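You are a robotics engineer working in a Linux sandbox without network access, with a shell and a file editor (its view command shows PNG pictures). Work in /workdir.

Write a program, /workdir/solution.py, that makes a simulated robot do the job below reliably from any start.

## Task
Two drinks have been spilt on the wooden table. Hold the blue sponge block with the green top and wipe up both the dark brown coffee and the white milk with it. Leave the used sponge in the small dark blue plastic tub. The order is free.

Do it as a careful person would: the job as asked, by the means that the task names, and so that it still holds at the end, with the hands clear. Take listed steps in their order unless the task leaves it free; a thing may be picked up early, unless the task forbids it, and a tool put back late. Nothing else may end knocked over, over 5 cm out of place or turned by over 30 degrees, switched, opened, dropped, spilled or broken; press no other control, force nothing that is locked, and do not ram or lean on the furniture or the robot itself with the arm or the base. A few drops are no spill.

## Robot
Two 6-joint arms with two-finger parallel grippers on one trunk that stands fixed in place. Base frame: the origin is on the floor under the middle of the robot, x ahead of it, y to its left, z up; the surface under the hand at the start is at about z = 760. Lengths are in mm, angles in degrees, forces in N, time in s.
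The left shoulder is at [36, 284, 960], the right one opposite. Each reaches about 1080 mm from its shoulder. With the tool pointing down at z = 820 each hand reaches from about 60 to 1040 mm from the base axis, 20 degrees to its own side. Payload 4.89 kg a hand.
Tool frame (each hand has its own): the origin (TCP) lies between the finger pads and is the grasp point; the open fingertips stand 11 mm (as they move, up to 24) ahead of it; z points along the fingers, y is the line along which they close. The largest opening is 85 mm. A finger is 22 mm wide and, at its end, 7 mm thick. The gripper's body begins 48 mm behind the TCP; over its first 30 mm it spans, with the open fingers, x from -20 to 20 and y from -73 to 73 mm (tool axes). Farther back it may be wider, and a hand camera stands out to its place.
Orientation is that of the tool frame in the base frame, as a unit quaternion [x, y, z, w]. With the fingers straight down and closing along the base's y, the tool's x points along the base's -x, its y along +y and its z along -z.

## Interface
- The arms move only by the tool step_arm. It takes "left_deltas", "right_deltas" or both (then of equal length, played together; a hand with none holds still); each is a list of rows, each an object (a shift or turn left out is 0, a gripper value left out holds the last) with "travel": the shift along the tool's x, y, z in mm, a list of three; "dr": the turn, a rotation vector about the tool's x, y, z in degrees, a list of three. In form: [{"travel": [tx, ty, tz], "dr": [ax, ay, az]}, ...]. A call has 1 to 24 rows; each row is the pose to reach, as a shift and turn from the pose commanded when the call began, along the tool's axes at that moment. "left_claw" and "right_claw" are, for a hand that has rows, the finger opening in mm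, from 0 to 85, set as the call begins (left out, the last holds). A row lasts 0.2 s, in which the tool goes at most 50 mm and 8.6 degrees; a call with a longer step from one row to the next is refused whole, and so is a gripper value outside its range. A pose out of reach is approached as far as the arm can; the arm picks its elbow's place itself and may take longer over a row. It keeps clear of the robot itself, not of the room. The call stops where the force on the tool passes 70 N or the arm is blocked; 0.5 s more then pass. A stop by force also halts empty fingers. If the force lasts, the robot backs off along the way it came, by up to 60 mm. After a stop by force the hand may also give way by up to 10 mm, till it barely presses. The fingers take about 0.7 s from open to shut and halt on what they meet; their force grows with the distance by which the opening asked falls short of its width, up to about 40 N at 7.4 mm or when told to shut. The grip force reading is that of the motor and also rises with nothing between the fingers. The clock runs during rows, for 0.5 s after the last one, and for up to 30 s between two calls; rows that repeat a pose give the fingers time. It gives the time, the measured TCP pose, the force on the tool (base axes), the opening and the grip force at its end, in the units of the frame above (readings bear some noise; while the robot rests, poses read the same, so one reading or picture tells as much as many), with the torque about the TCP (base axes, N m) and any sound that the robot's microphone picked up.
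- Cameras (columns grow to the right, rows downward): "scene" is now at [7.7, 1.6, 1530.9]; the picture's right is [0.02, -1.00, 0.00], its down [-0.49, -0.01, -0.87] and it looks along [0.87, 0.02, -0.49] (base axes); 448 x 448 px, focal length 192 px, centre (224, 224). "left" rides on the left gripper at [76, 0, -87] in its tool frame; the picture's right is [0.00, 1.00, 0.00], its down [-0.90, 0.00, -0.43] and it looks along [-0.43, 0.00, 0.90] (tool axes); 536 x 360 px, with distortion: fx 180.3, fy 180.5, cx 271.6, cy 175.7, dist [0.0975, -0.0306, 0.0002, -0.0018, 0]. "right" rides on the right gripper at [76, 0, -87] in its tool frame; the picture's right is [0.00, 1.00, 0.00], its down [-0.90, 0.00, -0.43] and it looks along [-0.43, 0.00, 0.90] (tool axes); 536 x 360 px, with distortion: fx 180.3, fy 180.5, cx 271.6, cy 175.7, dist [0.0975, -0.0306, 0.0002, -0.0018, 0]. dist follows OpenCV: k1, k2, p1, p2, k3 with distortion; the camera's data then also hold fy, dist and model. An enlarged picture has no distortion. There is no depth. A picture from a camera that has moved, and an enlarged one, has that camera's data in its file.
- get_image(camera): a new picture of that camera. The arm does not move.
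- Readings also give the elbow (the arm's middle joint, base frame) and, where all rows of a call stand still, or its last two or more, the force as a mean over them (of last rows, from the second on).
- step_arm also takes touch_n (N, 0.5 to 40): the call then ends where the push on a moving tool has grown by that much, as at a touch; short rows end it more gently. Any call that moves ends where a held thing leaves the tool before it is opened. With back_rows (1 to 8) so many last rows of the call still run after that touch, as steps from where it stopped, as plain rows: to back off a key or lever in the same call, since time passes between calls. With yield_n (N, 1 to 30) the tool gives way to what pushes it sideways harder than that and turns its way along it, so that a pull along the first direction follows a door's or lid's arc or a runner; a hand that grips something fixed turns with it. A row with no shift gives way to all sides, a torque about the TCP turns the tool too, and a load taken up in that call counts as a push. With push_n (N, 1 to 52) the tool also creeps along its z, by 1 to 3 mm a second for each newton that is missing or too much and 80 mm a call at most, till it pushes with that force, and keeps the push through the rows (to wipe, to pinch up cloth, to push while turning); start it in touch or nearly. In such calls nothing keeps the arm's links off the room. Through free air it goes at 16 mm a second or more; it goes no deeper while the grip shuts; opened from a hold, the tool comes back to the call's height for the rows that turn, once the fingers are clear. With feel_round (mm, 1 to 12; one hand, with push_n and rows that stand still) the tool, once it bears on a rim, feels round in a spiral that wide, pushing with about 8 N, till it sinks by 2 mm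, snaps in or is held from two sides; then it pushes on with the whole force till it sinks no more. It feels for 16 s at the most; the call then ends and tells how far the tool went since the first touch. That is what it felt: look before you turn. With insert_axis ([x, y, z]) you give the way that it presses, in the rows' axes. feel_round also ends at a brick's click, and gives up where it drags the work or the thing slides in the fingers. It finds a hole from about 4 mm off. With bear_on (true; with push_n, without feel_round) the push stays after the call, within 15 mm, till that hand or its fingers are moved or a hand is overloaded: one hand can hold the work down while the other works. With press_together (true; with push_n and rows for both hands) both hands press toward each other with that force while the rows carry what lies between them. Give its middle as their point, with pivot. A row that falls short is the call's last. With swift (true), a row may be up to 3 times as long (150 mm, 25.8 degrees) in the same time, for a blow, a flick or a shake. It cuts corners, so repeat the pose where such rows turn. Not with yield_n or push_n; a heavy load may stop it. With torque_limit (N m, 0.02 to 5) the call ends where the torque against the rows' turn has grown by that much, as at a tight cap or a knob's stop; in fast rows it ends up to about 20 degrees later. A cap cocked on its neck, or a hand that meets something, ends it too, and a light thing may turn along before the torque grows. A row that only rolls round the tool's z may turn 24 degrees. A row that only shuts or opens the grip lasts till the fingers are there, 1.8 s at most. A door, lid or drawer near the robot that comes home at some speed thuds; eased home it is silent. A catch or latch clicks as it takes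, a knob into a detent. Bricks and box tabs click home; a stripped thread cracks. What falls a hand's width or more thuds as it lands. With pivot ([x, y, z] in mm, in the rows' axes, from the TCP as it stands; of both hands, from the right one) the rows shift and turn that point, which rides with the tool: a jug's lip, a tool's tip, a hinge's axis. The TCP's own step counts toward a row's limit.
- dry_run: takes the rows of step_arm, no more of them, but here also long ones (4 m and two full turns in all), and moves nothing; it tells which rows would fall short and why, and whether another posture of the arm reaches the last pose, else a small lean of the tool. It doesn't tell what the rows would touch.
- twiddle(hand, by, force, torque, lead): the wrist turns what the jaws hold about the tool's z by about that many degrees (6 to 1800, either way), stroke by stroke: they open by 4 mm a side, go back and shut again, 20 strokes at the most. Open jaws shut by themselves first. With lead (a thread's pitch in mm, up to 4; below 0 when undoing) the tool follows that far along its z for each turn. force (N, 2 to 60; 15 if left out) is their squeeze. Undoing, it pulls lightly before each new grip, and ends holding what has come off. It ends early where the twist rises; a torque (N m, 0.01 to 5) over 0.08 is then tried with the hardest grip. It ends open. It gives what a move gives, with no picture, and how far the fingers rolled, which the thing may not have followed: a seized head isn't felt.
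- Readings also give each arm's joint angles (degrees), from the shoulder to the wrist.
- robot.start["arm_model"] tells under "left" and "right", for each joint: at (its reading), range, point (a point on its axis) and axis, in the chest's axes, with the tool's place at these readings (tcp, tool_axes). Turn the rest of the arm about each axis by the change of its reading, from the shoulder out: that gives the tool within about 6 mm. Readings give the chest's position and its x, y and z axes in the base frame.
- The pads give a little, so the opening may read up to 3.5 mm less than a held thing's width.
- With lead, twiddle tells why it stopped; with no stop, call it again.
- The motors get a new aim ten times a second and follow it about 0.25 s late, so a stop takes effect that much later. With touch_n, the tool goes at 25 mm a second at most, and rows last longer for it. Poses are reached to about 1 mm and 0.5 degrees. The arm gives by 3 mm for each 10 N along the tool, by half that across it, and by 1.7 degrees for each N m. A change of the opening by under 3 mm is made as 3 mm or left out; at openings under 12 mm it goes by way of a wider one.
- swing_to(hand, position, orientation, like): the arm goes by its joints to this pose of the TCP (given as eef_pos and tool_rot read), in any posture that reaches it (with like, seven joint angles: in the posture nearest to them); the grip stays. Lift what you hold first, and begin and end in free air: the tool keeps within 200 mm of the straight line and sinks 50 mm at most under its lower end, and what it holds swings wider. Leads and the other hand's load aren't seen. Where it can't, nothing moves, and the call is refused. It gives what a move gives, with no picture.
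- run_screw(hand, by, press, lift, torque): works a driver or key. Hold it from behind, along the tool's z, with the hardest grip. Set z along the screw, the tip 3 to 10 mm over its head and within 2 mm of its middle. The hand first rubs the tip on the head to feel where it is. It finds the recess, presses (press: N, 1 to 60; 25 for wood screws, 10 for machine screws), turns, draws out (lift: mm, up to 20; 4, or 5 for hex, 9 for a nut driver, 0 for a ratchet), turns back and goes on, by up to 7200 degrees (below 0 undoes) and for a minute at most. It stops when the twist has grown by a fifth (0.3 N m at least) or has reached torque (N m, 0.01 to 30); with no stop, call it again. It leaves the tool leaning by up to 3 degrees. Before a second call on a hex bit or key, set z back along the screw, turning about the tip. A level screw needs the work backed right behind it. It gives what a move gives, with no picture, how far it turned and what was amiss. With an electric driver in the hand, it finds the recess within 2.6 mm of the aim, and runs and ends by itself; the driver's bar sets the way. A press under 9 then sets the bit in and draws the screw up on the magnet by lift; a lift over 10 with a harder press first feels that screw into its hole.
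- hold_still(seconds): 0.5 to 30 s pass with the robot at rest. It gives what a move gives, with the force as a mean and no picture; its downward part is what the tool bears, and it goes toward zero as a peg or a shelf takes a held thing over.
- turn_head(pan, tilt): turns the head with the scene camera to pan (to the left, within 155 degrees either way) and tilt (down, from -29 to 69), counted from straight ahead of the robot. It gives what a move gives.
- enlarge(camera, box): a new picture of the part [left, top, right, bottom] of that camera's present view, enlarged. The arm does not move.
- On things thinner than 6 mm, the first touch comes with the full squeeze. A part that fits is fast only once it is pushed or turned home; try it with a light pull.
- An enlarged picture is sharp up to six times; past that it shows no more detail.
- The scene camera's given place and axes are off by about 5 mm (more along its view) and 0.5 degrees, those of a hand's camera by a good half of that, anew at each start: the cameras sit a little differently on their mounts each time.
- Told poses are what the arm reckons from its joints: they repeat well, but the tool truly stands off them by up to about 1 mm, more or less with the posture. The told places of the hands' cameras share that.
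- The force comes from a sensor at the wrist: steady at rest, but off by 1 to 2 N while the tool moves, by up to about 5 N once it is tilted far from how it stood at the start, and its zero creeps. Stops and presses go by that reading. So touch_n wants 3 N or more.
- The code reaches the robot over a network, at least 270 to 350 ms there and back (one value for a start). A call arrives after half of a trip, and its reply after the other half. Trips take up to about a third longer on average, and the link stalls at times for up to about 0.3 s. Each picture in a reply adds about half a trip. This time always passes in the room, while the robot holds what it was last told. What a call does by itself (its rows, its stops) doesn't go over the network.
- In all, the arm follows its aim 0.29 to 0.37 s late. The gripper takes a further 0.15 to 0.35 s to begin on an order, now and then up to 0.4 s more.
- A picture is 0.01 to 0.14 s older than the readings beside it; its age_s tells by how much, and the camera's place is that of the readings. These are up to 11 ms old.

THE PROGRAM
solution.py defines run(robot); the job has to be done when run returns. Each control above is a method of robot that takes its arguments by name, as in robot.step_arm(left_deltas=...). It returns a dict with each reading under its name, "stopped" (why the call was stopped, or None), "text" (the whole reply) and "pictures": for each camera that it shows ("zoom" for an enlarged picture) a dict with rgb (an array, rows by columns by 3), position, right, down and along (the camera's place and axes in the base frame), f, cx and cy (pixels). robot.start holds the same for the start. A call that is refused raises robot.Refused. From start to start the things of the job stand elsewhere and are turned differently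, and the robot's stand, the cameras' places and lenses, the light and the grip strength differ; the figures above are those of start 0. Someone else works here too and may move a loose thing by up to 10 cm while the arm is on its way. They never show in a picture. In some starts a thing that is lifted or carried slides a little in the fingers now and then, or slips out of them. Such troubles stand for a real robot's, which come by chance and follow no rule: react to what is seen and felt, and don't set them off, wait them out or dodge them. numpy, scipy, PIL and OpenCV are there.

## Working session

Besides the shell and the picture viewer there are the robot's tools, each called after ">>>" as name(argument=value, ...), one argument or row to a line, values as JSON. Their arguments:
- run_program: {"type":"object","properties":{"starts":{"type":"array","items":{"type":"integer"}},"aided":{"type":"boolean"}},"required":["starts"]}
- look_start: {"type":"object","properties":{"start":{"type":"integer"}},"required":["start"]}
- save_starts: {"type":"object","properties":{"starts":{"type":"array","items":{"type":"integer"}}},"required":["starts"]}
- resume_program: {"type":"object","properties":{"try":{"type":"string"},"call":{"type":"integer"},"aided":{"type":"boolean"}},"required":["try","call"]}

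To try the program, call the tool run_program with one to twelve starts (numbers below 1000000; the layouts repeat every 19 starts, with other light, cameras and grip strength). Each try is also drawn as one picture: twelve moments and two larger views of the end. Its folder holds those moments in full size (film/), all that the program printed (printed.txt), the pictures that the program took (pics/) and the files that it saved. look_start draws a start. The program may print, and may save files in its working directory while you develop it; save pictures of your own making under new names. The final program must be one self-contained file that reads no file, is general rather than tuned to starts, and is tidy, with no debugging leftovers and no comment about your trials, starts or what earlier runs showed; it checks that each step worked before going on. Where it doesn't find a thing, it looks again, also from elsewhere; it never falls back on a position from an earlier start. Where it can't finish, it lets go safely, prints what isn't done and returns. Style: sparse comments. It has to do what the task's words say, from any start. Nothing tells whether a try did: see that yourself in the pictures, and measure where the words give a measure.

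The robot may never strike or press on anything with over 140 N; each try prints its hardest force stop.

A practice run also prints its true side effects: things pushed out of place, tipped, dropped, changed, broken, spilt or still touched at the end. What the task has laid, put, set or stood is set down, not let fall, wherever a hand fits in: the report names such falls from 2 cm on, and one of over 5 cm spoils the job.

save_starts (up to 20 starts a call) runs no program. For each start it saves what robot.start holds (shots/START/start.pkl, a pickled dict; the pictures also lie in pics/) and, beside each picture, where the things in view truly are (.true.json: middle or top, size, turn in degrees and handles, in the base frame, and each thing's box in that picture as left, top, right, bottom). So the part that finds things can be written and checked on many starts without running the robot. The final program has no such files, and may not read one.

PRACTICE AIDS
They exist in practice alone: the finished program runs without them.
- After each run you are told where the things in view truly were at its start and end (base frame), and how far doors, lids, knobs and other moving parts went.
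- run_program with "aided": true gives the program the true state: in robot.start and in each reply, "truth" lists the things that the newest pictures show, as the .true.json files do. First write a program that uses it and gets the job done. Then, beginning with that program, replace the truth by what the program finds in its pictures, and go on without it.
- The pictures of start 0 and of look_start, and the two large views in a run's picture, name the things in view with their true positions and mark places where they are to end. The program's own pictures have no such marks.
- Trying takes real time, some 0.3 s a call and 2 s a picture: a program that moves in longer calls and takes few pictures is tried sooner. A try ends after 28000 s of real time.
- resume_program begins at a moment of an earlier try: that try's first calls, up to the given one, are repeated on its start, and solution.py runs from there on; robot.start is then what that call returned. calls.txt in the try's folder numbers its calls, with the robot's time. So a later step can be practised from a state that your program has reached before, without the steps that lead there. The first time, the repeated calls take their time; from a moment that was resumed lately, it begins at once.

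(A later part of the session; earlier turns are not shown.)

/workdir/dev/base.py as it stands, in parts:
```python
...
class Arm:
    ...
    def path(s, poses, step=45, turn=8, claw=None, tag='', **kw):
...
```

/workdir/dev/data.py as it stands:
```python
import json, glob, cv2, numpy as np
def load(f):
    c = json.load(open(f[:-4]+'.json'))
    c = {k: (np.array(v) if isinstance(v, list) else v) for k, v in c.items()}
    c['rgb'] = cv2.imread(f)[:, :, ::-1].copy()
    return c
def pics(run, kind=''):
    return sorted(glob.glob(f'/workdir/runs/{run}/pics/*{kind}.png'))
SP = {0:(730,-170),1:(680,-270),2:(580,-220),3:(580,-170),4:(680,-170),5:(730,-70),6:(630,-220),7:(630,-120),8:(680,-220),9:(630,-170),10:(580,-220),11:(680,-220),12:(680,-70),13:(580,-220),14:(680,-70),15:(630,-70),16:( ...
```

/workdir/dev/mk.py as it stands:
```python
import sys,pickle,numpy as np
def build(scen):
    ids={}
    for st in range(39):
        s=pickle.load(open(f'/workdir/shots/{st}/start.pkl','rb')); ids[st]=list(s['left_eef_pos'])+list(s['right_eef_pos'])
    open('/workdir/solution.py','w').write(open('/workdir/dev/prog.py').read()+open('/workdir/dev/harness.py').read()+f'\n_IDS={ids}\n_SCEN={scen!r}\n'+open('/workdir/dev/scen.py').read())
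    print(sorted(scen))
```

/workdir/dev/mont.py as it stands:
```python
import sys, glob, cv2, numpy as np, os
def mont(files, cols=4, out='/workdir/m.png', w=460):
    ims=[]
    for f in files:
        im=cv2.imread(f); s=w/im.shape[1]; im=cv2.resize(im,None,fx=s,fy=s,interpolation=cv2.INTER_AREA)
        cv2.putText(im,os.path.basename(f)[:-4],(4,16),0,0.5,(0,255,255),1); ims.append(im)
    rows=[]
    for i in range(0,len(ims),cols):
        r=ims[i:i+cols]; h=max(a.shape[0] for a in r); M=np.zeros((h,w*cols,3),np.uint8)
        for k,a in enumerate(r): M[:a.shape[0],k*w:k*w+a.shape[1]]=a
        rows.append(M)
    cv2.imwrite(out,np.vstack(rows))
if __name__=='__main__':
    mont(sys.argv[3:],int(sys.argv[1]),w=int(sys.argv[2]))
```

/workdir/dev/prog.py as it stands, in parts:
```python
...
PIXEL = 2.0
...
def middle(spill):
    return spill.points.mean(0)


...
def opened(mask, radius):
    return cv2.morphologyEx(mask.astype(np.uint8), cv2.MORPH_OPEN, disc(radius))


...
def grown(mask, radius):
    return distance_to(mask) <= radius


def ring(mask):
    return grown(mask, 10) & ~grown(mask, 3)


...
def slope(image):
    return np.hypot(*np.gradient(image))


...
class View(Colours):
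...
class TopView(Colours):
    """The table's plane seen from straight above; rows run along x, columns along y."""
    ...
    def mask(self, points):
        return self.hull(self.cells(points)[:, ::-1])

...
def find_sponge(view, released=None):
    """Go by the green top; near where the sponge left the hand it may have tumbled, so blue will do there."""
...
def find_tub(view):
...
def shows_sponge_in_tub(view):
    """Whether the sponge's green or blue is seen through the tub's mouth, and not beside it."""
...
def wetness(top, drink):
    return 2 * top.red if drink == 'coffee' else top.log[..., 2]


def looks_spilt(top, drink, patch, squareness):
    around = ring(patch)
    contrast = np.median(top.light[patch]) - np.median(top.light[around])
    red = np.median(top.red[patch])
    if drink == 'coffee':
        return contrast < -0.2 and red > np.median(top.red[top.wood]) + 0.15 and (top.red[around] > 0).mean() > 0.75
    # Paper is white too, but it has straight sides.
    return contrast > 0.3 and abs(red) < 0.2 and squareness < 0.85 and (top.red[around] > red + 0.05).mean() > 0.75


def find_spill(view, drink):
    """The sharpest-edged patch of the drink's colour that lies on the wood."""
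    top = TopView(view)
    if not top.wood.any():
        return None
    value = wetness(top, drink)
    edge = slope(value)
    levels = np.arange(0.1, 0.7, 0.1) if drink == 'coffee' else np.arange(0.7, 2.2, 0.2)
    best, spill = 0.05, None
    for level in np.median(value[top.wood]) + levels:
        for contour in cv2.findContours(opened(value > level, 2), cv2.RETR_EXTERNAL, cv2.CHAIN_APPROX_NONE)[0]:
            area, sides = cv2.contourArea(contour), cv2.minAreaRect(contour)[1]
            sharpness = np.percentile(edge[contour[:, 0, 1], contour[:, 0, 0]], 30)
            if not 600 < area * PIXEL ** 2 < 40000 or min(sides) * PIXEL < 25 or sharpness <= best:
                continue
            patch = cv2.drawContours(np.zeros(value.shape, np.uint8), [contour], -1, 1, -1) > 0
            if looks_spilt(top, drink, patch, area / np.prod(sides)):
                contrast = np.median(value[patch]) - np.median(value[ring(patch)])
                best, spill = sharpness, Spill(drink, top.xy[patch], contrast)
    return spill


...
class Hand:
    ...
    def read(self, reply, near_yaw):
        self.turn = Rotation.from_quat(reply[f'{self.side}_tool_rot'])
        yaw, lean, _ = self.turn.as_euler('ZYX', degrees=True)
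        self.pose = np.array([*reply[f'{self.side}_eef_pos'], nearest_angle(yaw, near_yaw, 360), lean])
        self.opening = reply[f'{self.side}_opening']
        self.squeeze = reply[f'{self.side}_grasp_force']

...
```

```bash
cd /workdir/dev; cat > t14.py <<'E'
from data import *
from prog import *
import prog, glob, os, time
from multiprocessing import Pool
def cands(view, drink):
    top = TopView(view); value = wetness(top, drink); edge = slope(value); out=[]
    levels = np.arange(0.1, 0.7, 0.1) if drink == 'coffee' else np.arange(0.7, 2.2, 0.2)
    for level in np.median(value[top.wood]) + levels:
        for contour in cv2.findContours(opened(value > level, 2), cv2.RETR_EXTERNAL, cv2.CHAIN_APPROX_NONE)[0]:
            area, sides = cv2.contourArea(contour), cv2.minAreaRect(contour)[1]
            sharpness = np.percentile(edge[contour[:, 0, 1], contour[:, 0, 0]], 30)
            if not 600 < area * PIXEL ** 2 < 40000 or min(sides) * PIXEL < 25: continue
            patch = cv2.drawContours(np.zeros(value.shape, np.uint8), [contour], -1, 1, -1) > 0
            ok=looks_spilt(top, drink, patch, area / np.prod(sides))
            out.append((round(float(sharpness),3),bool(ok),top.xy[patch].mean(0),round(area*4),round(area/np.prod(sides),2),round(float(np.median(top.red[patch])),2),round(float((top.red[ring(patch)]>np.median(top.red[patch])+0.05).mean()),2)))
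    return out
def one(a):
    f,sp=a
    v=View(load(f)); s=f.split('/')[3]
    for d,o in (('coffee',(18,169)),('milk',(21,370))):
        c=cands(v,d); isT=lambda x:np.linalg.norm(x[2]-sp-o)<45
        fm=lambda x: '-' if x is None else f'{x[0]} a{x[3]} sq{x[4]} r{x[5]} w{x[6]}'+('' if isT(x) else f' @{(x[2]-sp).round()}')
        k=lambda x:x[0]
        T=[x for x in c if x[1] and isT(x)]
        s+=f' | {d[0]} n{len(T)} {fm(max(T,key=k,default=None))} F {fm(max([x for x in c if x[1] and not isT(x)],key=k,default=None))}'
    return s
if __name__=='__main__':
    jobs=[]
    for r in sorted(glob.glob('/workdir/runs/00[89]_*')+glob.glob('/workdir/runs/01*_*')):
        r=os.path.basename(r); st=int(r.split('start')[1]); jobs.append((pics(r,'zoom')[0],np.array(SP[st%19])))
    print('\n'.join(Pool(4).map(one,jobs)))
E
python3 t14.py
```

```text
008_start100 | c n6 0.239 a4086 sq0.75 r0.68 w0.0 F - | m n5 0.385 a5410 sq0.73 r-0.09 w1.0 F 0.128 a778 sq0.72 r0.16 w0.81 @[  73. -474.]
008_start101 | c n6 0.283 a3880 sq0.8 r0.72 w0.0 F - | m n5 0.413 a4948 sq0.72 r0.03 w1.0 F 0.177 a11160 sq0.52 r-0.2 w1.0 @[295. 876.]
008_start102 | c n6 0.289 a4168 sq0.74 r0.76 w0.0 F - | m n5 0.464 a4968 sq0.71 r0.01 w1.0 F 0.027 a6584 sq0.77 r0.0 w0.86 @[ 289. -307.]
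009_start103 | c n6 0.223 a3696 sq0.78 r0.63 w0.0 F - | m n5 0.328 a5296 sq0.73 r-0.03 w1.0 F -
009_start104 | c n6 0.272 a3812 sq0.76 r0.77 w0.0 F - | m n5 0.414 a5004 sq0.72 r0.04 w1.0 F 0.203 a3878 sq0.83 r-0.14 w1.0 @[ 223. -449.]
009_start105 | c n6 0.279 a4026 sq0.78 r0.65 w0.0 F - | m n5 0.428 a5072 sq0.72 r-0.02 w1.0 F 0.067 a2250 sq0.69 r0.06 w1.0 @[ 604. -325.]
009_start106 | c n6 0.279 a4102 sq0.79 r0.68 w0.0 F - | m n5 0.434 a4992 sq0.71 r0.0 w1.0 F 0.013 a5618 sq0.67 r0.0 w0.84 @[ 288. -320.]
009_start107 | c n6 0.257 a3728 sq0.74 r0.82 w0.0 F - | m n5 0.394 a4986 sq0.72 r0.03 w1.0 F -
009_start108 | c n6 0.243 a3668 sq0.8 r0.68 w0.0 F - | m n5 0.383 a5150 sq0.72 r-0.01 w1.0 F 0.143 a4162 sq0.74 r0.08 w1.0 @[ 596. -322.]
009_start109 | c n6 0.25 a3870 sq0.77 r0.79 w0.0 F - | m n5 0.398 a5114 sq0.73 r0.02 w1.0 F 0.06 a12312 sq0.85 r-0.09 w1.0 @[ 259. -472.]
009_start110 | c n6 0.254 a3814 sq0.74 r0.72 w0.0 F - | m n5 0.402 a5004 sq0.72 r-0.05 w1.0 F 0.123 a704 sq0.72 r0.19 w0.86 @[  47. -462.]
009_start111 | c n6 0.274 a3976 sq0.79 r0.68 w0.0 F - | m n5 0.411 a5002 sq0.72 r-0.01 w1.0 F -
009_start112 | c n6 0.291 a3812 sq0.72 r0.73 w0.0 F - | m n5 0.482 a4776 sq0.71 r-0.0 w1.0 F 0.248 a10734 sq0.71 r0.07 w1.0 @[ 615. -336.]
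009_start113 | c n6 0.21 a3768 sq0.8 r0.62 w0.0 F - | m n5 0.314 a5288 sq0.73 r-0.03 w1.0 F 0.042 a5374 sq0.72 r-0.08 w1.0 @[ 268. -459.]
009_start114 | c n6 0.229 a3702 sq0.78 r0.72 w0.0 F - | m n5 0.351 a5278 sq0.73 r-0.01 w1.0 F 0.031 a11374 sq0.83 r-0.12 w1.0 @[ 232. -461.]
010_start115 | c n6 0.249 a3878 sq0.8 r0.63 w0.0 F - | m n5 0.367 a5120 sq0.73 r0.0 w1.0 F -
010_start118 | c n6 0.236 a4118 sq0.8 r0.59 w0.0 F - | m n5 0.411 a4960 sq0.71 r-0.11 w1.0 F -
010_start119 | c n6 0.253 a3906 sq0.8 r0.8 w0.0 F - | m n5 0.404 a5198 sq0.73 r0.01 w1.0 F 0.028 a6770 sq0.8 r0.0 w0.9 @[ 289. -305.]
010_start131 | c n6 0.245 a3888 sq0.71 r0.52 w0.0 F - | m n5 0.425 a4900 sq0.72 r-0.16 w1.0 F 0.24 a9140 sq0.71 r-0.1 w1.0 @[ 623. -327.]
010_start132 | c n6 0.214 a3954 sq0.79 r0.62 w0.0 F - | m n5 0.33 a5452 sq0.73 r-0.05 w1.0 F 0.049 a4784 sq0.69 r-0.11 w1.0 @[ 266. -461.]
010_start133 | c n6 0.252 a4060 sq0.8 r0.73 w0.0 F - | m n5 0.408 a5022 sq0.71 r0.03 w1.0 F 0.064 a11424 sq0.82 r-0.07 w1.0 @[ 248. -468.]
011_start0 | c n6 0.259 a3924 sq0.78 r0.66 w0.0 F - | m n5 0.428 a4860 sq0.71 r-0.04 w1.0 F -
011_start1 | c n6 0.276 a3726 sq0.79 r0.64 w0.0 F - | m n5 0.397 a4830 sq0.72 r-0.0 w1.0 F -
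011_start12 | c n6 0.288 a4206 sq0.75 r0.82 w0.0 F - | m n5 0.458 a4982 sq0.72 r-0.0 w1.0 F 0.065 a7846 sq0.84 r-0.0 w0.98 @[ 295. -303.]
011_start18 | c n6 0.271 a4020 sq0.81 r0.67 w0.0 F - | m n5 0.446 a4760 sq0.72 r0.01 w1.0 F 0.235 a2852 sq0.79 r-0.16 w1.0 @[ 221. -444.]
011_start2 | c n6 0.266 a3656 sq0.78 r0.68 w0.0 F - | m n5 0.394 a4974 sq0.73 r-0.0 w1.0 F 0.136 a5186 sq0.76 r0.08 w1.0 @[ 591. -303.]
011_start3 | c n6 0.291 a3990 sq0.72 r0.85 w0.0 F - | m n5 0.413 a5110 sq0.73 r0.09 w1.0 F 0.211 a1904 sq0.72 r-0.09 w1.0 @[ 225. -445.]
011_start4 | c n6 0.252 a3734 sq0.77 r0.74 w0.0 F - | m n5 0.368 a5170 sq0.73 r-0.01 w1.0 F 0.179 a4446 sq0.84 r-0.19 w1.0 @[ 214. -459.]
011_start5 | c n6 0.271 a3972 sq0.77 r0.79 w0.0 F - | m n5 0.398 a5002 sq0.72 r0.03 w1.0 F -
011_start6 | c n6 0.24 a3666 sq0.78 r0.65 w0.0 F - | m n5 0.355 a5136 sq0.72 r-0.01 w1.0 F 0.145 a10418 sq0.55 r-0.2 w1.0 @[277. 874.]
011_start7 | c n6 0.261 a3796 sq0.74 r0.76 w0.0 F - | m n5 0.404 a5080 sq0.72 r-0.01 w1.0 F 0.023 a6432 sq0.76 r-0.0 w0.89 @[ 290. -300.]
011_start8 | c n6 0.255 a3972 sq0.78 r0.66 w0.0 F - | m n5 0.4 a5056 sq0.72 r-0.01 w1.0 F 0.231 a1846 sq0.69 r-0.18 w1.0 @[ 248. -442.]
011_start9 | c n6 0.263 a3900 sq0.76 r0.82 w0.0 F - | m n5 0.388 a5216 sq0.73 r0.08 w1.0 F 0.193 a2970 sq0.8 r-0.11 w1.0 @[ 216. -453.]
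```

```bash
cd /workdir/dev; cat > t15.py <<'E'
from data import *
from prog import *
import glob, os
out={'scene':[], 'left':[], 'right':[]}
dirs=[(f'/workdir/shots/{s}/pics',s) for s in range(39)]+[(r+'/pics',int(r.split('start')[1])) for r in sorted(glob.glob('/workdir/runs/00[89]_*')+glob.glob('/workdir/runs/010_*'))]
for d,st in dirs:
    for cam in out:
        v=View(load(f'{d}/000_{cam}.png')); sp=np.array(SP[st%19])
        top=TopView(v,(sp[0]-60,sp[0]+150,sp[1]+40,sp[1]+320))
        w=(top.light>np.log(25))&(top.red>0.02)
        if w.sum()<500: continue
        out[cam].append((float(np.median(top.red[w])),float(np.median(top.yellow[w])),float(np.median(top.light[w])),st))
for c,o in out.items():
    o=np.array(o); print(c,len(o))
    for k,n in enumerate(['red','yellow','light']):
        i=np.argsort(o[:,k]); print('  ',n,'mean %.2f sd %.3f'%(o[:,k].mean(),o[:,k].std()),[(round(o[j,k],2).item(),int(o[j,3])) for j in list(i[:4])+list(i[-3:])])
E
python3 t15.py
```

```text
scene 60
   red mean 0.32 sd 0.054 [(0.19, 131), (0.22, 27), (0.23, 25), (0.24, 118), (0.4, 31), (0.41, 5), (0.43, 36)]
   yellow mean 0.36 sd 0.091 [(0.2, 27), (0.2, 20), (0.21, 1), (0.22, 13), (0.54, 24), (0.56, 12), (0.56, 31)]
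   light mean 4.37 sd 0.132 [(3.99, 12), (4.11, 31), (4.16, 15), (4.17, 24), (4.61, 1), (4.61, 6), (4.66, 115)]
left 60
   red mean 0.33 sd 0.060 [(0.13, 0), (0.18, 119), (0.2, 114), (0.22, 38), (0.42, 21), (0.42, 33), (0.43, 31)]
   yellow mean 0.45 sd 0.131 [(0.08, 0), (0.15, 100), (0.15, 119), (0.18, 38), (0.64, 106), (0.66, 29), (0.7, 21)]
   light mean 4.47 sd 0.126 [(4.18, 114), (4.19, 12), (4.29, 133), (4.29, 29), (4.73, 23), (4.75, 25), (4.75, 131)]
right 60
   red mean 0.38 sd 0.042 [(0.29, 25), (0.3, 132), (0.3, 27), (0.31, 6), (0.45, 119), (0.45, 37), (0.45, 5)]
   yellow mean 0.61 sd 0.061 [(0.47, 132), (0.48, 0), (0.5, 27), (0.51, 17), (0.71, 24), (0.71, 31), (0.72, 133)]
   light mean 4.33 sd 0.128 [(3.99, 114), (4.12, 7), (4.14, 23), (4.14, 33), (4.56, 22), (4.56, 36), (4.64, 1)]
```

```bash
cd /workdir/dev; cat > t16.py <<'E'
from data import *
from prog import *
import glob, os, sys
from multiprocessing import Pool
CASTS={'r-':(0.88,1,1),'r+':(1.14,1,1),'b+':(1,1,1.16),'b-':(1,1,0.85),'cold':(0.9,1,1.13),'warm':(1.1,1,0.87),'g+':(0.92,1,0.9),'dark':(0.55,0.55,0.55),'bright':(1.5,1.5,1.5)}
def tint(f,c):
    p=load(f); p['rgb']=np.clip(p['rgb']*np.array(c),0,255).astype(np.uint8); return View(p)
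def one(r):
    st=int(r.split('start')[1]); sp=np.array(SP[st%19]); z=pics(r,'zoom'); l=pics(r,'left'); bad=[]
    for n,c in CASTS.items():
        v=tint(z[0],c)
        def chk(name,xy,true,tol):
            if xy is None or np.linalg.norm(xy-true)>tol: bad.append(f'{n}:{name}'+('' if xy is None else f'{np.linalg.norm(xy-true):.0f}'))
        g=lambda t:None if t is None else t.xy
        m=lambda t:None if t is None else middle(t)
        chk('sp',g(find_sponge(v)),sp,35); chk('tub',g(find_tub(v)),sp+[270,320],45)
        chk('cof',m(find_spill(v,'coffee')),sp+[18,169],40); chk('milk',m(find_spill(v,'milk')),sp+[21,370],40)
        chk('hcof',m(find_spill(tint(l[1],c),'coffee')),sp+[18,169],10); chk('hmilk',m(find_spill(tint(l[2],c),'milk')),sp+[21,370],10)
        for k in (3,5): chk(f'hsp{k}',g(find_sponge(tint(l[k],c))),sp,6)
        chk('htub',g(find_tub(tint(l[-2],c))),sp+[270,320],8)
        if not shows_sponge_in_tub(tint(l[-1],c)): bad.append(n+':in')
    return r+' '+' '.join(bad)
if __name__=='__main__':
    runs=[os.path.basename(r) for r in sorted(glob.glob('/workdir/runs/010_*'))]+['011_start7','011_start9']
    print('\n'.join(Pool(4).map(one,runs)))
E
time python3 t16.py; cd ..; python3 dev/mont.py 3 500 runs/010_start131/pics/{006_zoom,009_left}.png runs/010_start119/pics/009_left.png 2>&1 | tail -1; ls runs/010_start131/pics | head -16 | tr '\n' ' '
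```

```text
010_start115 r+:htub11 b+:hsp5 cold:hsp5 warm:htub
010_start118 r-:milk cold:milk
010_start119 
010_start131 r-:milk cold:milk g+:milk921
010_start132 b+:hsp5 cold:hsp5
010_start133 r+:hsp5 r+:htub b-:htub warm:htub
011_start7 
011_start9 r+:milk588 g+:hsp3332
AttributeError: 'NoneType' object has no attribute 'shape'
000_left.json 000_left.png 000_right.json 000_right.png 000_scene.json 000_scene.png 005_scene.json 005_scene.png 006_zoom.json 006_zoom.png 008_left.json 008_left.png 011_left.json 011_left.png 013_zoom.json 013_zoom.png 
real	0m48.362s
user	1m29.960s
sys	0m2.088s
```

```bash
cd /workdir/dev; cat > t17.py <<'E'
from data import *
from prog import *
import glob, os, sys
from multiprocessing import Pool
def est(v,q):
    w=(v.red+v.yellow>0.3)&(v.red>0.08)&(v.light>3.5)
    return np.percentile(v.red[w],q),np.percentile(v.yellow[w],q)
def one(r):
    st=int(r.split('start')[1]); sp=np.array(SP[st%19]); z=pics(r,'zoom'); l=pics(r,'left'); out=[]
    for cam,ref,fs in (('scene',z[0],z[:8]),('left',l[2],l[1:])):
        v=View(load(ref)); s=find_spill(v,'milk')
        if s is None or np.linalg.norm(middle(s)-sp-[21,370])>45: continue
        top=TopView(v); m=opened(top.mask(s.points),1)>0; m=~grown(~m,6)
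        c=np.array([np.median(top.red[m]),np.median(top.yellow[m])])
        for f in fs:
            v=View(load(f)); out.append((cam,*c,*est(v,50),*est(v,80)))
    return out
if __name__=='__main__':
    runs=[os.path.basename(r) for r in sorted(glob.glob('/workdir/runs/01[01]_*'))]
    res=[x for o in Pool(4).map(one,runs) for x in o]
    for cam in ('scene','left'):
        a=np.array([x[1:] for x in res if x[0]==cam]); np.set_printoptions(precision=3,suppress=True)
        print(cam,len(a),'cast',a[:,:2].mean(0),a[:,:2].std(0),a[:,:2].min(0),a[:,:2].max(0))
        for k,n in ((2,50),(4,80)):
            d=a[:,k:k+2]-a[:,:2]; print('  q',n,'wood',a[:,k:k+2].mean(0),a[:,k:k+2].std(0),'resid',d.std(0),(d-d.mean(0)).min(0),(d-d.mean(0)).max(0))
E
time python3 t17.py
```

```text
scene 142 cast [-0.012  0.004] [0.057 0.031] [-0.164 -0.048] [0.089 0.054]
  q 50 wood [0.362 0.51 ] [0.062 0.084] resid [0.024 0.075] [-0.043 -0.156] [0.052 0.169]
  q 80 wood [0.404 0.639] [0.061 0.075] resid [0.015 0.06 ] [-0.036 -0.151] [0.03  0.121]
left 267 cast [0.002 0.016] [0.024 0.017] [-0.036 -0.021] [0.066 0.046]
  q 50 wood [0.353 0.48 ] [0.034 0.051] resid [0.025 0.048] [-0.086 -0.119] [0.035 0.109]
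  q 80 wood [0.397 0.621] [0.036 0.062] resid [0.025 0.057] [-0.09  -0.129] [0.042 0.107]
real	0m5.889s
user	0m10.405s
sys	0m0.542s
```

```bash
cd /workdir/dev; python3 - <<'E'
s=open('prog.py').read()
def rep(a,b):
    global s
    assert s.count(a)==1,a
    s=s.replace(a,b)
rep("""    red = np.median(top.red[patch])
    if drink == 'coffee':
        return contrast < -0.2 and red > np.median(top.red[top.wood]) + 0.15 and (top.red[around] > 0).mean() > 0.75
    # Paper is white too, but it has straight sides.
    return contrast > 0.3 and abs(red) < 0.2 and squareness < 0.85 and (top.red[around] > red + 0.05).mean() > 0.75
""","""    red = top.red - np.median(top.red[top.wood])
    tint = np.median(red[patch])
    if drink == 'coffee':
        return contrast < -0.2 and tint > 0.15 and (red[around] > -0.35).mean() > 0.75
    # Paper is white too, but it has straight sides.
    white = contrast > 0.3 and -0.55 < tint < -0.22
    return white and squareness < 0.85 and (red[around] > tint + 0.05).mean() > 0.75
""")
rep("best, spill = 0.05, None","best, spill = 0.1, None")
open('prog.py','w').write(s)
E
python3 t14.py | awk '{print $1,$4,$5,$11,$12,"|",$15,$16,$22,$23}' | column -c 200; python3 t16.py
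python3 - <<'E'
import sys; sys.path.insert(0,'.')
from mk import build
build({
 1:[('drop','aim_at_tub+carry',1,0.7)],
 2:[('drop','aim_at_tub+carry',1,0.85)],
 3:[('drop','aim_at_tub+carry',1,0.63)],
 4:[('drop','aim_at_tub+carry',1,0.75)],
 5:[('drop','aim_at_tub+carry',1,0.7)],
 6:[('drop','aim_at_tub+carry',1,0.78)],
 7:[('drop','aim_at_tub+carry',1,0.55)],
 8:[('drop','aim_at_tub+carry',2,1.0)],
 9:[('blind','find_spill',1)],
 10:[('off',0,14,0)],
 11:[('off',10,0,15)],
 17:[('blind','find_spill',7)],
})
E
```

```text
010_start115 r+:htub11 b+:hsp5 cold:hsp5 warm:htub
010_start118 
010_start119 
010_start131 bright:milk922
010_start132 b+:hsp5 cold:hsp5
010_start133 r+:hsp5 r+:htub b-:htub warm:htub
011_start7 
011_start9 g+:hsp3332
[1, 2, 3, 4, 5, 6, 7, 8, 9, 10, 11, 17]bash: column: command not found
```

>>> run_program(
  starts=[1,2,3,4,5,6,7,8,9,10,11,17],
  aided=true,
)

```text
start 1: the program ran to its end; ended at 167 s after 77 calls; force stops 0; side effects: none; picture: runs/012_start1/film.png
truly, at the start (base frame, mm): sponge middle [680.0, -270.0, 776.0]
truly, at the end (base frame, mm): sponge middle [952.0, 43.0, 779.0]; small plastic tub top [950.0, 50.0, 763.0], turned -90.0 degrees; wet wipe pack middle [634.0, 638.0, 785.0], turned -40.0 degrees; travel wipe sachet middle [653.0, 688.0, 815.0], turned -78.0 degrees; wet wipe pack middle [714.0, 709.0, 785.0], turned -37.0 degrees; travel wipe sachet middle [583.0, 816.0, 766.0], turned -126.0 degrees
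truly, parts that move: kitchen scale tare button slides from 0 (shut) to 2 (open) mm: -0 at the start, -0 to -0 on the way, -0 at the end
scenario 1 [('drop', 'aim_at_tub+carry', 1, 0.7)]
Starting afresh: the sponge slipped out of the fingers.
Both drinks are wiped up; the sponge is in the tub.

start 2: the program ran to its end; ended at 120 s after 56 calls; force stops 0; side effects: sponge tipped; sponge was dropped, not set down; picture: runs/012_start2/film.png
truly, at the start (base frame, mm): sponge middle [580.0, -220.0, 776.0]; kitchen scale tare button middle [754.0, -355.0, 779.0], slid to -0.0 (shut 0.0, open 2.0)
truly, at the end (base frame, mm): sponge middle [855.0, 157.0, 779.0]; wet wipe pack middle [534.0, 688.0, 785.0], turned -40.0 degrees; travel wipe sachet middle [553.0, 738.0, 815.0], turned -78.0 degrees; rubber stamp middle [640.0, -700.0, 799.0], turned -80.0 degrees; wet wipe pack middle [702.0, 709.0, 836.0], turned -7.0 degrees; packing card middle [700.0, -510.0, 760.0], turned -86.0 degrees; wet wipe pack middle [614.0, 759.0, 785.0], turned -37.0 degrees
truly, parts that move: kitchen scale tare button slides from 0 (shut) to 2 (open) mm: -0 at the start, -0 to -0 on the way, -0 at the end
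scenario 2 [('drop', 'aim_at_tub+carry', 1, 0.85)]
Starting afresh: the sponge slipped out of the fingers.
Both drinks are wiped up; the sponge is in the tub.

start 3: the program ran to its end; ended at 157 s after 75 calls; force stops 0; side effects: none; picture: runs/012_start3/film.png
truly, at the start (base frame, mm): sponge middle [580.0, -170.0, 776.0]; kitchen scale tare button middle [754.0, -305.0, 779.0], slid to -0.0 (shut 0.0, open 2.0)
truly, at the end (base frame, mm): sponge middle [850.0, 153.0, 779.0]; small plastic tub top [850.0, 150.0, 763.0], turned -90.0 degrees; wet wipe pack middle [534.0, 738.0, 785.0], turned -40.0 degrees; rubber stamp middle [640.0, -650.0, 799.0], turned -80.0 degrees; travel wipe sachet middle [553.0, 788.0, 815.0], turned -78.0 degrees; packing card middle [700.0, -460.0, 760.0], turned -86.0 degrees; wet wipe pack middle [702.0, 759.0, 836.0], turned -7.0 degrees; wet wipe pack middle [614.0, 809.0, 785.0], turned -37.0 degrees
truly, parts that move: kitchen scale tare button slides from 0 (shut) to 2 (open) mm: -0 at the start, -0 to -0 on the way, -0 at the end
scenario 3 [('drop', 'aim_at_tub+carry', 1, 0.63)]
Starting afresh: the sponge slipped out of the fingers.
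Both drinks are wiped up; the sponge is in the tub.

start 4: the program ran to its end; ended at 166 s after 74 calls; force stops 0; side effects: sponge tipped; picture: runs/012_start4/film.png
truly, at the start (base frame, mm): sponge middle [680.0, -170.0, 776.0]; small plastic tub middle [950.0, 150.0, 805.0], turned -90.0 degrees; kitchen scale tare button middle [854.0, -305.0, 779.0], slid to -0.0 (shut 0.0, open 2.0); wet wipe pack middle [634.0, 738.0, 785.0], turned -40.0 degrees; wet wipe pack middle [802.0, 759.0, 836.0], turned -7.0 degrees
truly, at the end (base frame, mm): sponge middle [946.0, 151.0, 779.0]; small plastic tub top [950.0, 150.0, 763.0], turned -90.0 degrees; wet wipe pack middle [634.0, 738.0, 785.0], turned -40.0 degrees; travel wipe sachet middle [653.0, 788.0, 815.0], turned -78.0 degrees; rubber stamp middle [740.0, -650.0, 799.0], turned -80.0 degrees
truly, parts that move: kitchen scale tare button slides from 0 (shut) to 2 (open) mm: -0 at the start, -0 to -0 on the way, -0 at the end
scenario 4 [('drop', 'aim_at_tub+carry', 1, 0.75)]
Starting afresh: the sponge slipped out of the fingers.
Both drinks are wiped up; the sponge is in the tub.

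start 5: the program ran to its end; ended at 160 s after 74 calls; force stops 0; side effects: sponge tipped; picture: runs/012_start5/film.png
truly, at the start (base frame, mm): sponge middle [730.0, -70.0, 776.0]; kitchen scale tare button middle [904.0, -205.0, 779.0], slid to -0.0 (shut 0.0, open 2.0)
truly, at the end (base frame, mm): sponge middle [1003.0, 243.0, 779.0]; small plastic tub top [1000.0, 250.0, 763.0], turned -90.0 degrees
truly, parts that move: kitchen scale tare button slides from 0 (shut) to 2 (open) mm: -0 at the start, -0 to -0 on the way, -0 at the end
scenario 5 [('drop', 'aim_at_tub+carry', 1, 0.7)]
Starting afresh: the sponge slipped out of the fingers.
Both drinks are wiped up; the sponge is in the tub.

start 6: the program ran to its end; ended at 166 s after 74 calls; force stops 0; side effects: sponge tipped; picture: runs/012_start6/film.png
truly, at the start (base frame, mm): sponge middle [630.0, -220.0, 776.0]
truly, at the end (base frame, mm): sponge middle [898.0, 94.0, 779.0]; small plastic tub top [900.0, 100.0, 763.0], turned -90.0 degrees; wet wipe pack middle [584.0, 688.0, 785.0], turned -40.0 degrees; travel wipe sachet middle [603.0, 738.0, 815.0], turned -78.0 degrees; rubber stamp middle [690.0, -700.0, 799.0], turned -80.0 degrees; wet wipe pack middle [664.0, 759.0, 785.0], turned -37.0 degrees; wet wipe pack middle [752.0, 709.0, 836.0], turned -7.0 degrees; packing card middle [750.0, -510.0, 760.0], turned -86.0 degrees
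truly, parts that move: kitchen scale tare button slides from 0 (shut) to 2 (open) mm: -0 at the start, -0 to -0 on the way, -0 at the end
scenario 6 [('drop', 'aim_at_tub+carry', 1, 0.78)]
Starting afresh: the sponge slipped out of the fingers.
Both drinks are wiped up; the sponge is in the tub.

start 7: the program ran to its end; ended at 158 s after 75 calls; force stops 0; side effects: none; picture: runs/012_start7/film.png
truly, at the start (base frame, mm): sponge middle [630.0, -120.0, 776.0]; small plastic tub middle [900.0, 200.0, 805.0], turned -90.0 degrees; kitchen scale tare button middle [804.0, -255.0, 779.0], slid to -0.0 (shut 0.0, open 2.0)
truly, at the end (base frame, mm): sponge middle [900.0, 202.0, 779.0]; small plastic tub top [900.0, 200.0, 763.0], turned -90.0 degrees; rubber stamp middle [690.0, -600.0, 799.0], turned -80.0 degrees; wet wipe pack middle [584.0, 788.0, 785.0], turned -40.0 degrees; travel wipe sachet middle [603.0, 838.0, 815.0], turned -78.0 degrees
truly, parts that move: kitchen scale tare button slides from 0 (shut) to 2 (open) mm: -0 at the start, -0 to -0 on the way, -0 at the end
scenario 7 [('drop', 'aim_at_tub+carry', 1, 0.55)]
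Starting afresh: the sponge slipped out of the fingers.
Both drinks are wiped up; the sponge is in the tub.

start 8: the program ran to its end; ended at 126 s after 58 calls; force stops 0; side effects: sponge was dropped, not set down; picture: runs/012_start8/film.png
truly, at the start (base frame, mm): sponge middle [680.0, -220.0, 776.0]; kitchen scale tare button middle [854.0, -355.0, 779.0], slid to -0.0 (shut 0.0, open 2.0); packing card middle [800.0, -510.0, 760.0], turned -86.0 degrees; kitchen scale middle [940.0, -300.0, 769.0], turned -90.0 degrees
truly, at the end (base frame, mm): sponge middle [946.0, 100.0, 779.0]; small plastic tub top [950.0, 100.0, 763.0], turned -90.0 degrees; wet wipe pack middle [634.0, 688.0, 785.0], turned -40.0 degrees; travel wipe sachet middle [653.0, 738.0, 815.0], turned -78.0 degrees
truly, parts that move: kitchen scale tare button slides from 0 (shut) to 2 (open) mm: -0 at the start, -0 to -0 on the way, -0 at the end
scenario 8 [('drop', 'aim_at_tub+carry', 2, 1.0)]
Starting afresh: the sponge slipped out of the fingers.
Both drinks are wiped up; the sponge is in the tub.

start 9: the program ran to its end; ended at 131 s after 58 calls; force stops 0; side effects: none; picture: runs/012_start9/film.png
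truly, at the start (base frame, mm): sponge middle [630.0, -170.0, 776.0]; kitchen scale tare button middle [804.0, -305.0, 779.0], slid to -0.0 (shut 0.0, open 2.0); kitchen scale middle [890.0, -250.0, 769.0], turned -90.0 degrees
truly, at the end (base frame, mm): sponge middle [899.0, 152.0, 779.0]; small plastic tub top [900.0, 150.0, 763.0], turned -90.0 degrees; wet wipe pack middle [584.0, 738.0, 785.0], turned -40.0 degrees; rubber stamp middle [690.0, -650.0, 799.0], turned -80.0 degrees; travel wipe sachet middle [603.0, 788.0, 815.0], turned -78.0 degrees; packing card middle [750.0, -460.0, 760.0], turned -86.0 degrees
truly, parts that move: kitchen scale tare button slides from 0 (shut) to 2 (open) mm: -0 at the start, -0 to -0 on the way, -0 at the end
scenario 9 [('blind', 'find_spill', 1)]
Both drinks are wiped up; the sponge is in the tub.

start 10: the program ran to its end; ended at 179 s after 81 calls; force stops 0; side effects: none; picture: runs/012_start10/film.png
truly, at the start (base frame, mm): sponge middle [580.0, -220.0, 776.0]; kitchen scale tare button middle [754.0, -355.0, 779.0], slid to -0.0 (shut 0.0, open 2.0); kitchen scale middle [840.0, -300.0, 769.0], turned -90.0 degrees; packing card middle [700.0, -510.0, 760.0], turned -86.0 degrees; small plastic tub middle [850.0, 100.0, 805.0], turned -90.0 degrees
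truly, at the end (base frame, mm): sponge middle [851.0, 99.0, 779.0]; small plastic tub top [850.0, 100.0, 763.0], turned -90.0 degrees; wet wipe pack middle [534.0, 688.0, 785.0], turned -40.0 degrees; travel wipe sachet middle [553.0, 738.0, 815.0], turned -78.0 degrees; rubber stamp middle [640.0, -700.0, 799.0], turned -80.0 degrees; wet wipe pack middle [702.0, 709.0, 836.0], turned -7.0 degrees; packing card middle [700.0, -510.0, 760.0], turned -86.0 degrees; wet wipe pack middle [614.0, 759.0, 785.0], turned -37.0 degrees
truly, parts that move: kitchen scale tare button slides from 0 (shut) to 2 (open) mm: -0 at the start, -0 to -0 on the way, -0 at the end
scenario 10 [('off', 0, 14, 0)]
Starting afresh: the sponge slipped out of the fingers.
Both drinks are wiped up; the sponge is in the tub.

start 11: the program ran to its end; ended at 128 s after 58 calls; force stops 0; side effects: none; picture: runs/012_start11/film.png
truly, at the start (base frame, mm): sponge middle [680.0, -220.0, 776.0]
truly, at the end (base frame, mm): sponge middle [955.0, 97.0, 779.0]; small plastic tub top [953.0, 100.0, 763.0], turned -91.0 degrees; wet wipe pack middle [634.0, 688.0, 785.0], turned -40.0 degrees; travel wipe sachet middle [653.0, 738.0, 815.0], turned -78.0 degrees
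truly, parts that move: kitchen scale tare button slides from 0 (shut) to 2 (open) mm: -0 at the start, -0 to -0 on the way, -0 at the end
scenario 11 [('off', 10, 0, 15)]
Both drinks are wiped up; the sponge is in the tub.

start 17: the program ran to its end; ended at 131 s after 66 calls; force stops 0; side effects: none; picture: runs/012_start17/film.png
truly, at the start (base frame, mm): sponge middle [530.0, -170.0, 776.0]; small plastic tub top [800.0, 150.0, 763.0], turned -90.0 degrees; small plastic tub middle [800.0, 150.0, 805.0], turned -90.0 degrees; kitchen scale tare button middle [704.0, -305.0, 779.0], slid to -0.0 (shut 0.0, open 2.0); kitchen scale middle [790.0, -250.0, 769.0], turned -90.0 degrees
truly, at the end (base frame, mm): sponge middle [802.0, 150.0, 779.0]; small plastic tub top [800.0, 150.0, 763.0], turned -90.0 degrees; rubber stamp middle [590.0, -650.0, 799.0], turned -80.0 degrees; wet wipe pack middle [484.0, 738.0, 785.0], turned -40.0 degrees; travel wipe sachet middle [503.0, 788.0, 815.0], turned -78.0 degrees; packing card middle [650.0, -460.0, 760.0], turned -86.0 degrees; wet wipe pack middle [652.0, 759.0, 836.0], turned -7.0 degrees; wet wipe pack middle [564.0, 809.0, 785.0], turned -37.0 degrees
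truly, parts that move: kitchen scale tare button slides from 0 (shut) to 2 (open) mm: -0 at the start, -0 to -0 on the way, -0 at the end
scenario 17 [('blind', 'find_spill', 7)]
Both drinks are wiped up; the sponge is in the tub.
```

```bash
cd /workdir/dev; sed -i 's/round(area\/np.prod(sides),2),round(float(np.median(top.red\[patch\])),2)/round(area\/np.prod(sides),2),round(max(sides)\/min(sides),1)/; s/ r{x\[5\]} w{x\[6\]}/ asp{x[5]}/' t14.py; sed -i "s/'\/workdir\/runs\/01\*_\*'/'\/workdir\/runs\/01[01]_*'/" t14.py; python3 t14.py | awk -F'|' '{split($2,c," "); print $1, c[3], c[6], "|", $3}' | awk '{ if ($(NF-0)!="-") print }'; grep -E "find_spill|scene<views|look_down" ../runs/012_start17/log.txt | cut -c1-120
```

```text
008_start101  0.283 asp1.2 |  m n5 0.413 a4948 sq0.72 asp1.1 F 0.02 a6290 sq0.77 asp1.7 @[ 290. -303.]
008_start102  0.289 asp1.1 |  m n5 0.464 a4968 sq0.71 asp1.1 F 0.027 a6584 sq0.77 asp1.8 @[ 289. -307.]
009_start103  0.223 asp1.2 |  m n5 0.328 a5296 sq0.73 asp1.0 F 0.177 a2098 sq0.72 asp1.5 @[ 232. -436.]
009_start104  0.272 asp1.1 |  m n5 0.414 a5004 sq0.72 asp1.1 F 0.056 a7736 sq0.85 asp1.7 @[ 294. -295.]
009_start105  0.279 asp1.2 |  m n5 0.428 a5072 sq0.72 asp1.1 F 0.067 a2250 sq0.69 asp2.8 @[ 604. -325.]
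009_start106  0.279 asp1.2 |  m n5 0.434 a4992 sq0.71 asp1.1 F 0.013 a5618 sq0.67 asp1.7 @[ 288. -320.]
009_start108  0.243 asp1.2 |  m n5 0.383 a5150 sq0.72 asp1.1 F 0.143 a4162 sq0.74 asp2.1 @[ 596. -322.]
009_start109  0.25 asp1.2 |  m n5 0.398 a5114 sq0.73 asp1.1 F 0.06 a12312 sq0.85 asp1.2 @[ 259. -472.]
009_start110  0.254 asp1.1 |  m n5 0.402 a5004 sq0.72 asp1.1 F 0.047 a1952 sq0.76 asp3.3 @[ 556. -298.]
009_start112  0.291 asp1.0 |  m n5 0.482 a4776 sq0.71 asp1.1 F 0.248 a10734 sq0.71 asp1.5 @[ 615. -336.]
009_start113  0.21 asp1.2 |  m n5 0.314 a5288 sq0.73 asp1.0 F 0.042 a5374 sq0.72 asp2.2 @[ 268. -459.]
009_start114  0.229 asp1.2 |  m n5 0.351 a5278 sq0.73 asp1.1 F 0.031 a11374 sq0.83 asp1.1 @[ 232. -461.]
010_start119  0.253 asp1.2 |  m n5 0.404 a5198 sq0.73 asp1.1 F 0.028 a6770 sq0.8 asp1.8 @[ 289. -305.]
010_start131  0.245 asp1.0 |  m n5 0.425 a4900 sq0.72 asp1.1 F 0.24 a9140 sq0.71 asp1.3 @[ 623. -327.]
010_start132  0.214 asp1.1 |  m n5 0.33 a5452 sq0.73 asp1.1 F 0.185 a2196 sq0.76 asp1.8 @[ 238. -456.]
010_start133  0.252 asp1.1 |  m n5 0.408 a5022 sq0.71 asp1.1 F 0.064 a11424 sq0.82 asp1.2 @[ 248. -468.]
011_start12  0.288 asp1.1 |  m n5 0.458 a4982 sq0.72 asp1.1 F 0.065 a7846 sq0.84 asp1.7 @[ 295. -303.]
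011_start18  0.271 asp1.2 |  m n5 0.446 a4760 sq0.72 asp1.1 F 0.235 a2852 sq0.79 asp1.3 @[ 221. -444.]
011_start2  0.266 asp1.2 |  m n5 0.394 a4974 sq0.73 asp1.1 F 0.136 a5186 sq0.76 asp1.8 @[ 591. -303.]
011_start3  0.291 asp1.1 |  m n5 0.413 a5110 sq0.73 asp1.1 F 0.121 a3752 sq0.75 asp2.2 @[ 598. -318.]
011_start4  0.252 asp1.2 |  m n5 0.368 a5170 sq0.73 asp1.1 F 0.061 a9450 sq0.79 asp1.3 @[ 243. -464.]
011_start6  0.24 asp1.2 |  m n5 0.355 a5136 sq0.72 asp1.1 F 0.145 a10418 sq0.55 asp2.5 @[277. 874.]
011_start7  0.261 asp1.1 |  m n5 0.404 a5080 sq0.72 asp1.1 F 0.023 a6432 sq0.76 asp1.7 @[ 290. -300.]
011_start8  0.255 asp1.1 |  m n5 0.4 a5056 sq0.72 asp1.1 F 0.231 a1846 sq0.69 asp2.0 @[ 248. -442.]
>>> scenario 17 [('blind', 'find_spill', 7)]
3 find_spills<<module><_run_code turn_head
4 find_spills<<module><_run_code get_image
5 scene<find_spills<<module> enlarge
6 scene<views<search enlarge
7 scene<views<search enlarge
8 scene<views<search enlarge
9 scene<views<search enlarge
10 scene<views<search enlarge
11 scene<views<search enlarge
12 12.9 fly_to<look_down_on<views l 4 {} [515.1, 450.1, 1079.4] [180. -10.] F [0.4, 0.1, -0.2] op 85.1 0.0 el 98.4  
13 look<look_down_on<views get_image
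      find_spill coffee [5.53e+02 1.00e-01] 4468 c 0.60
      find_spill milk [556.1 194.8] 5164 c 1.63
15 18.9 fly_to<look_down_on<find_spills l 13 {} [516.7, -0.4, 999.9] [180. -10.] F [0.7, 0.0, -0.9] op 85.1 0.1 el 82.3 
16 look<look_down_on<find_spills get_image
      find_spill coffee [551.    1.1] 4464 c 0.69
17 21.6 fly_to<look_down_on<find_spills l 6 {} [520.9, 195.5, 998.7] [180. -10.] F [0.3, 0.1, -0.1] op 85.1 0.0 el 100.2
18 look<look_down_on<find_spills get_image
      find_spill milk [551.6 201.4] 5132 c 1.30
```

```bash
cd /workdir/dev; cat > t18.py <<'E'
from data import *
from prog import *
import glob, os
from multiprocessing import Pool
def one(a):
    f,sp,g=a
    p=load(f); p['rgb']=np.clip(p['rgb']*g,0,255).astype(np.uint8); view=View(p); drink='milk'
    top = TopView(view); value = wetness(top, drink); edge = slope(value); out=[]
    for level in np.median(value[top.wood]) + np.arange(0.7, 2.2, 0.2):
        for contour in cv2.findContours(opened(value > level, 2), cv2.RETR_EXTERNAL, cv2.CHAIN_APPROX_NONE)[0]:
            area, sides = cv2.contourArea(contour), cv2.minAreaRect(contour)[1]
            e=edge[contour[:, 0, 1], contour[:, 0, 0]]
            if not 600 < area * PIXEL ** 2 < 40000 or min(sides) * PIXEL < 25 or np.percentile(e,30)<0.1: continue
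            patch = cv2.drawContours(np.zeros(value.shape, np.uint8), [contour], -1, 1, -1) > 0
            if not looks_spilt(top, drink, patch, area / np.prod(sides)): continue
            r=ring(patch); core=~grown(~patch,3)
            sp_=lambda a:np.percentile(a,95)-np.percentile(a,5) if len(a) else 9
            out.append((np.linalg.norm(top.xy[patch].mean(0)-sp-[21,370])<45,np.percentile(e,30),np.percentile(e,5),sp_(value[r]),sp_(top.red[r]),sp_(value[core]),sp_(top.red[core]),top.wood[r].mean()))
    T=[o for o in out if o[0]]
    return ([max(T,key=lambda o:o[1])] if T else [(2,)*8])+[o for o in out if not o[0]]
if __name__=='__main__':
    jobs=[]
    for r in sorted(glob.glob('/workdir/runs/00[89]_*')+glob.glob('/workdir/runs/01*_*')):
        r=os.path.basename(r); st=int(r.split('start')[1]); jobs+=[(pics(r,'zoom')[0],np.array(SP[st%19]),g) for g in (0.7,1,1.25,1.5)]
    a=np.array([x for o in Pool(4).map(one,jobs) for x in o],float); np.set_printoptions(precision=2,suppress=True)
    print('missing',(a[:,0]==2).sum(), 'cols: e30 e5 ringV ringR coreV coreR wood')
    for k in (1,0):
        b=a[a[:,0]==k][:,1:]; print(k,len(b)); print(np.percentile(b,[0,5,50,95,100],axis=0))
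E
python3 t18.py
```

```text
missing 2 cols: e30 e5 ringV ringR coreV coreR wood
1 178
[[0.26 0.22 0.29 0.05 0.   0.   1.  ]
 [0.3  0.26 0.35 0.06 0.01 0.   1.  ]
 [0.38 0.34 0.39 0.07 0.04 0.01 1.  ]
 [0.45 0.39 0.45 0.08 0.05 0.03 1.  ]
 [0.48 0.43 0.5  0.08 0.07 0.05 1.  ]]
0 161
[[0.1  0.   0.27 0.04 0.   0.   0.  ]
 [0.1  0.   0.28 0.07 0.03 0.03 0.24]
 [0.14 0.04 1.36 0.29 0.37 0.16 0.62]
 [0.24 0.17 3.34 0.53 0.67 0.63 1.  ]
 [0.33 0.2  3.66 1.16 0.73 0.82 1.  ]]
```

```bash
cd /workdir/dev; python3 - <<'E'
s=open('t18.py').read()
s=s.replace("np.percentile(e,5),sp_(value[r]),sp_(top.red[r]),sp_(value[core]),sp_(top.red[core]),top.wood[r].mean()","np.percentile(e,10),np.ptp(np.percentile(top.light[patch],[25,75])),np.ptp(np.percentile(top.light[patch],[30,95])),np.ptp(np.percentile(top.red[patch],[25,75])),np.median(top.light[patch])-np.median(top.light[r]),g")
s=s.replace("else [(2,)*8]","else [(2,)*7+(g,)]").replace("e30 e5 ringV ringR coreV coreR wood","e30 e10 iqr p30-95 iqrRed contrast g")
s=s.replace("    a=np.array(","    if len(sys.argv)>1: jobs=[(pics(os.path.basename(r),'left')[2],np.array(SP[int(r.split('start')[1])%19]),1) for r in sorted(glob.glob('/workdir/runs/01*_*'))]\n    a=np.array(").replace("import glob, os","import glob, os, sys").replace("(a[:,0]==2).sum()","a[a[:,0]==2][:,-1]")
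open('t18.py','w').write(s)
E
python3 t18.py; python3 t18.py hand
```

```text
missing [1.25 1.5 ] cols: e30 e10 iqr p30-95 iqrRed contrast g
1 178
[[0.26 0.24 0.02 0.01 0.   0.54 0.7 ]
 [0.3  0.27 0.02 0.01 0.01 0.72 0.7 ]
 [0.38 0.36 0.05 0.04 0.02 0.97 1.  ]
 [0.45 0.41 0.09 0.05 0.04 1.19 1.5 ]
 [0.48 0.45 0.11 0.06 0.04 1.3  1.5 ]]
0 161
[[0.1  0.   0.03 0.04 0.02 0.35 0.7 ]
 [0.1  0.01 0.06 0.06 0.03 0.53 0.7 ]
 [0.14 0.06 0.18 0.2  0.06 0.96 1.25]
 [0.24 0.18 0.28 0.31 0.36 1.41 1.5 ]
 [0.33 0.22 0.37 0.4  0.49 1.58 1.5 ]]
missing [] cols: e30 e10 iqr p30-95 iqrRed contrast g
1 30
[[0.29 0.27 0.02 0.01 0.01 0.71 1.  ]
 [0.29 0.27 0.03 0.01 0.01 0.79 1.  ]
 [0.35 0.33 0.06 0.04 0.02 0.9  1.  ]
 [0.38 0.35 0.08 0.05 0.02 0.94 1.  ]
 [0.39 0.36 0.11 0.06 0.03 0.94 1.  ]]
0 3
[[0.11 0.04 0.12 0.15 0.02 0.5  1.  ]
 [0.11 0.04 0.13 0.15 0.02 0.5  1.  ]
 [0.12 0.08 0.16 0.16 0.02 0.53 1.  ]
 [0.14 0.1  0.26 0.32 0.04 1.1  1.  ]
 [0.15 0.1  0.27 0.33 0.05 1.17 1.  ]]
```

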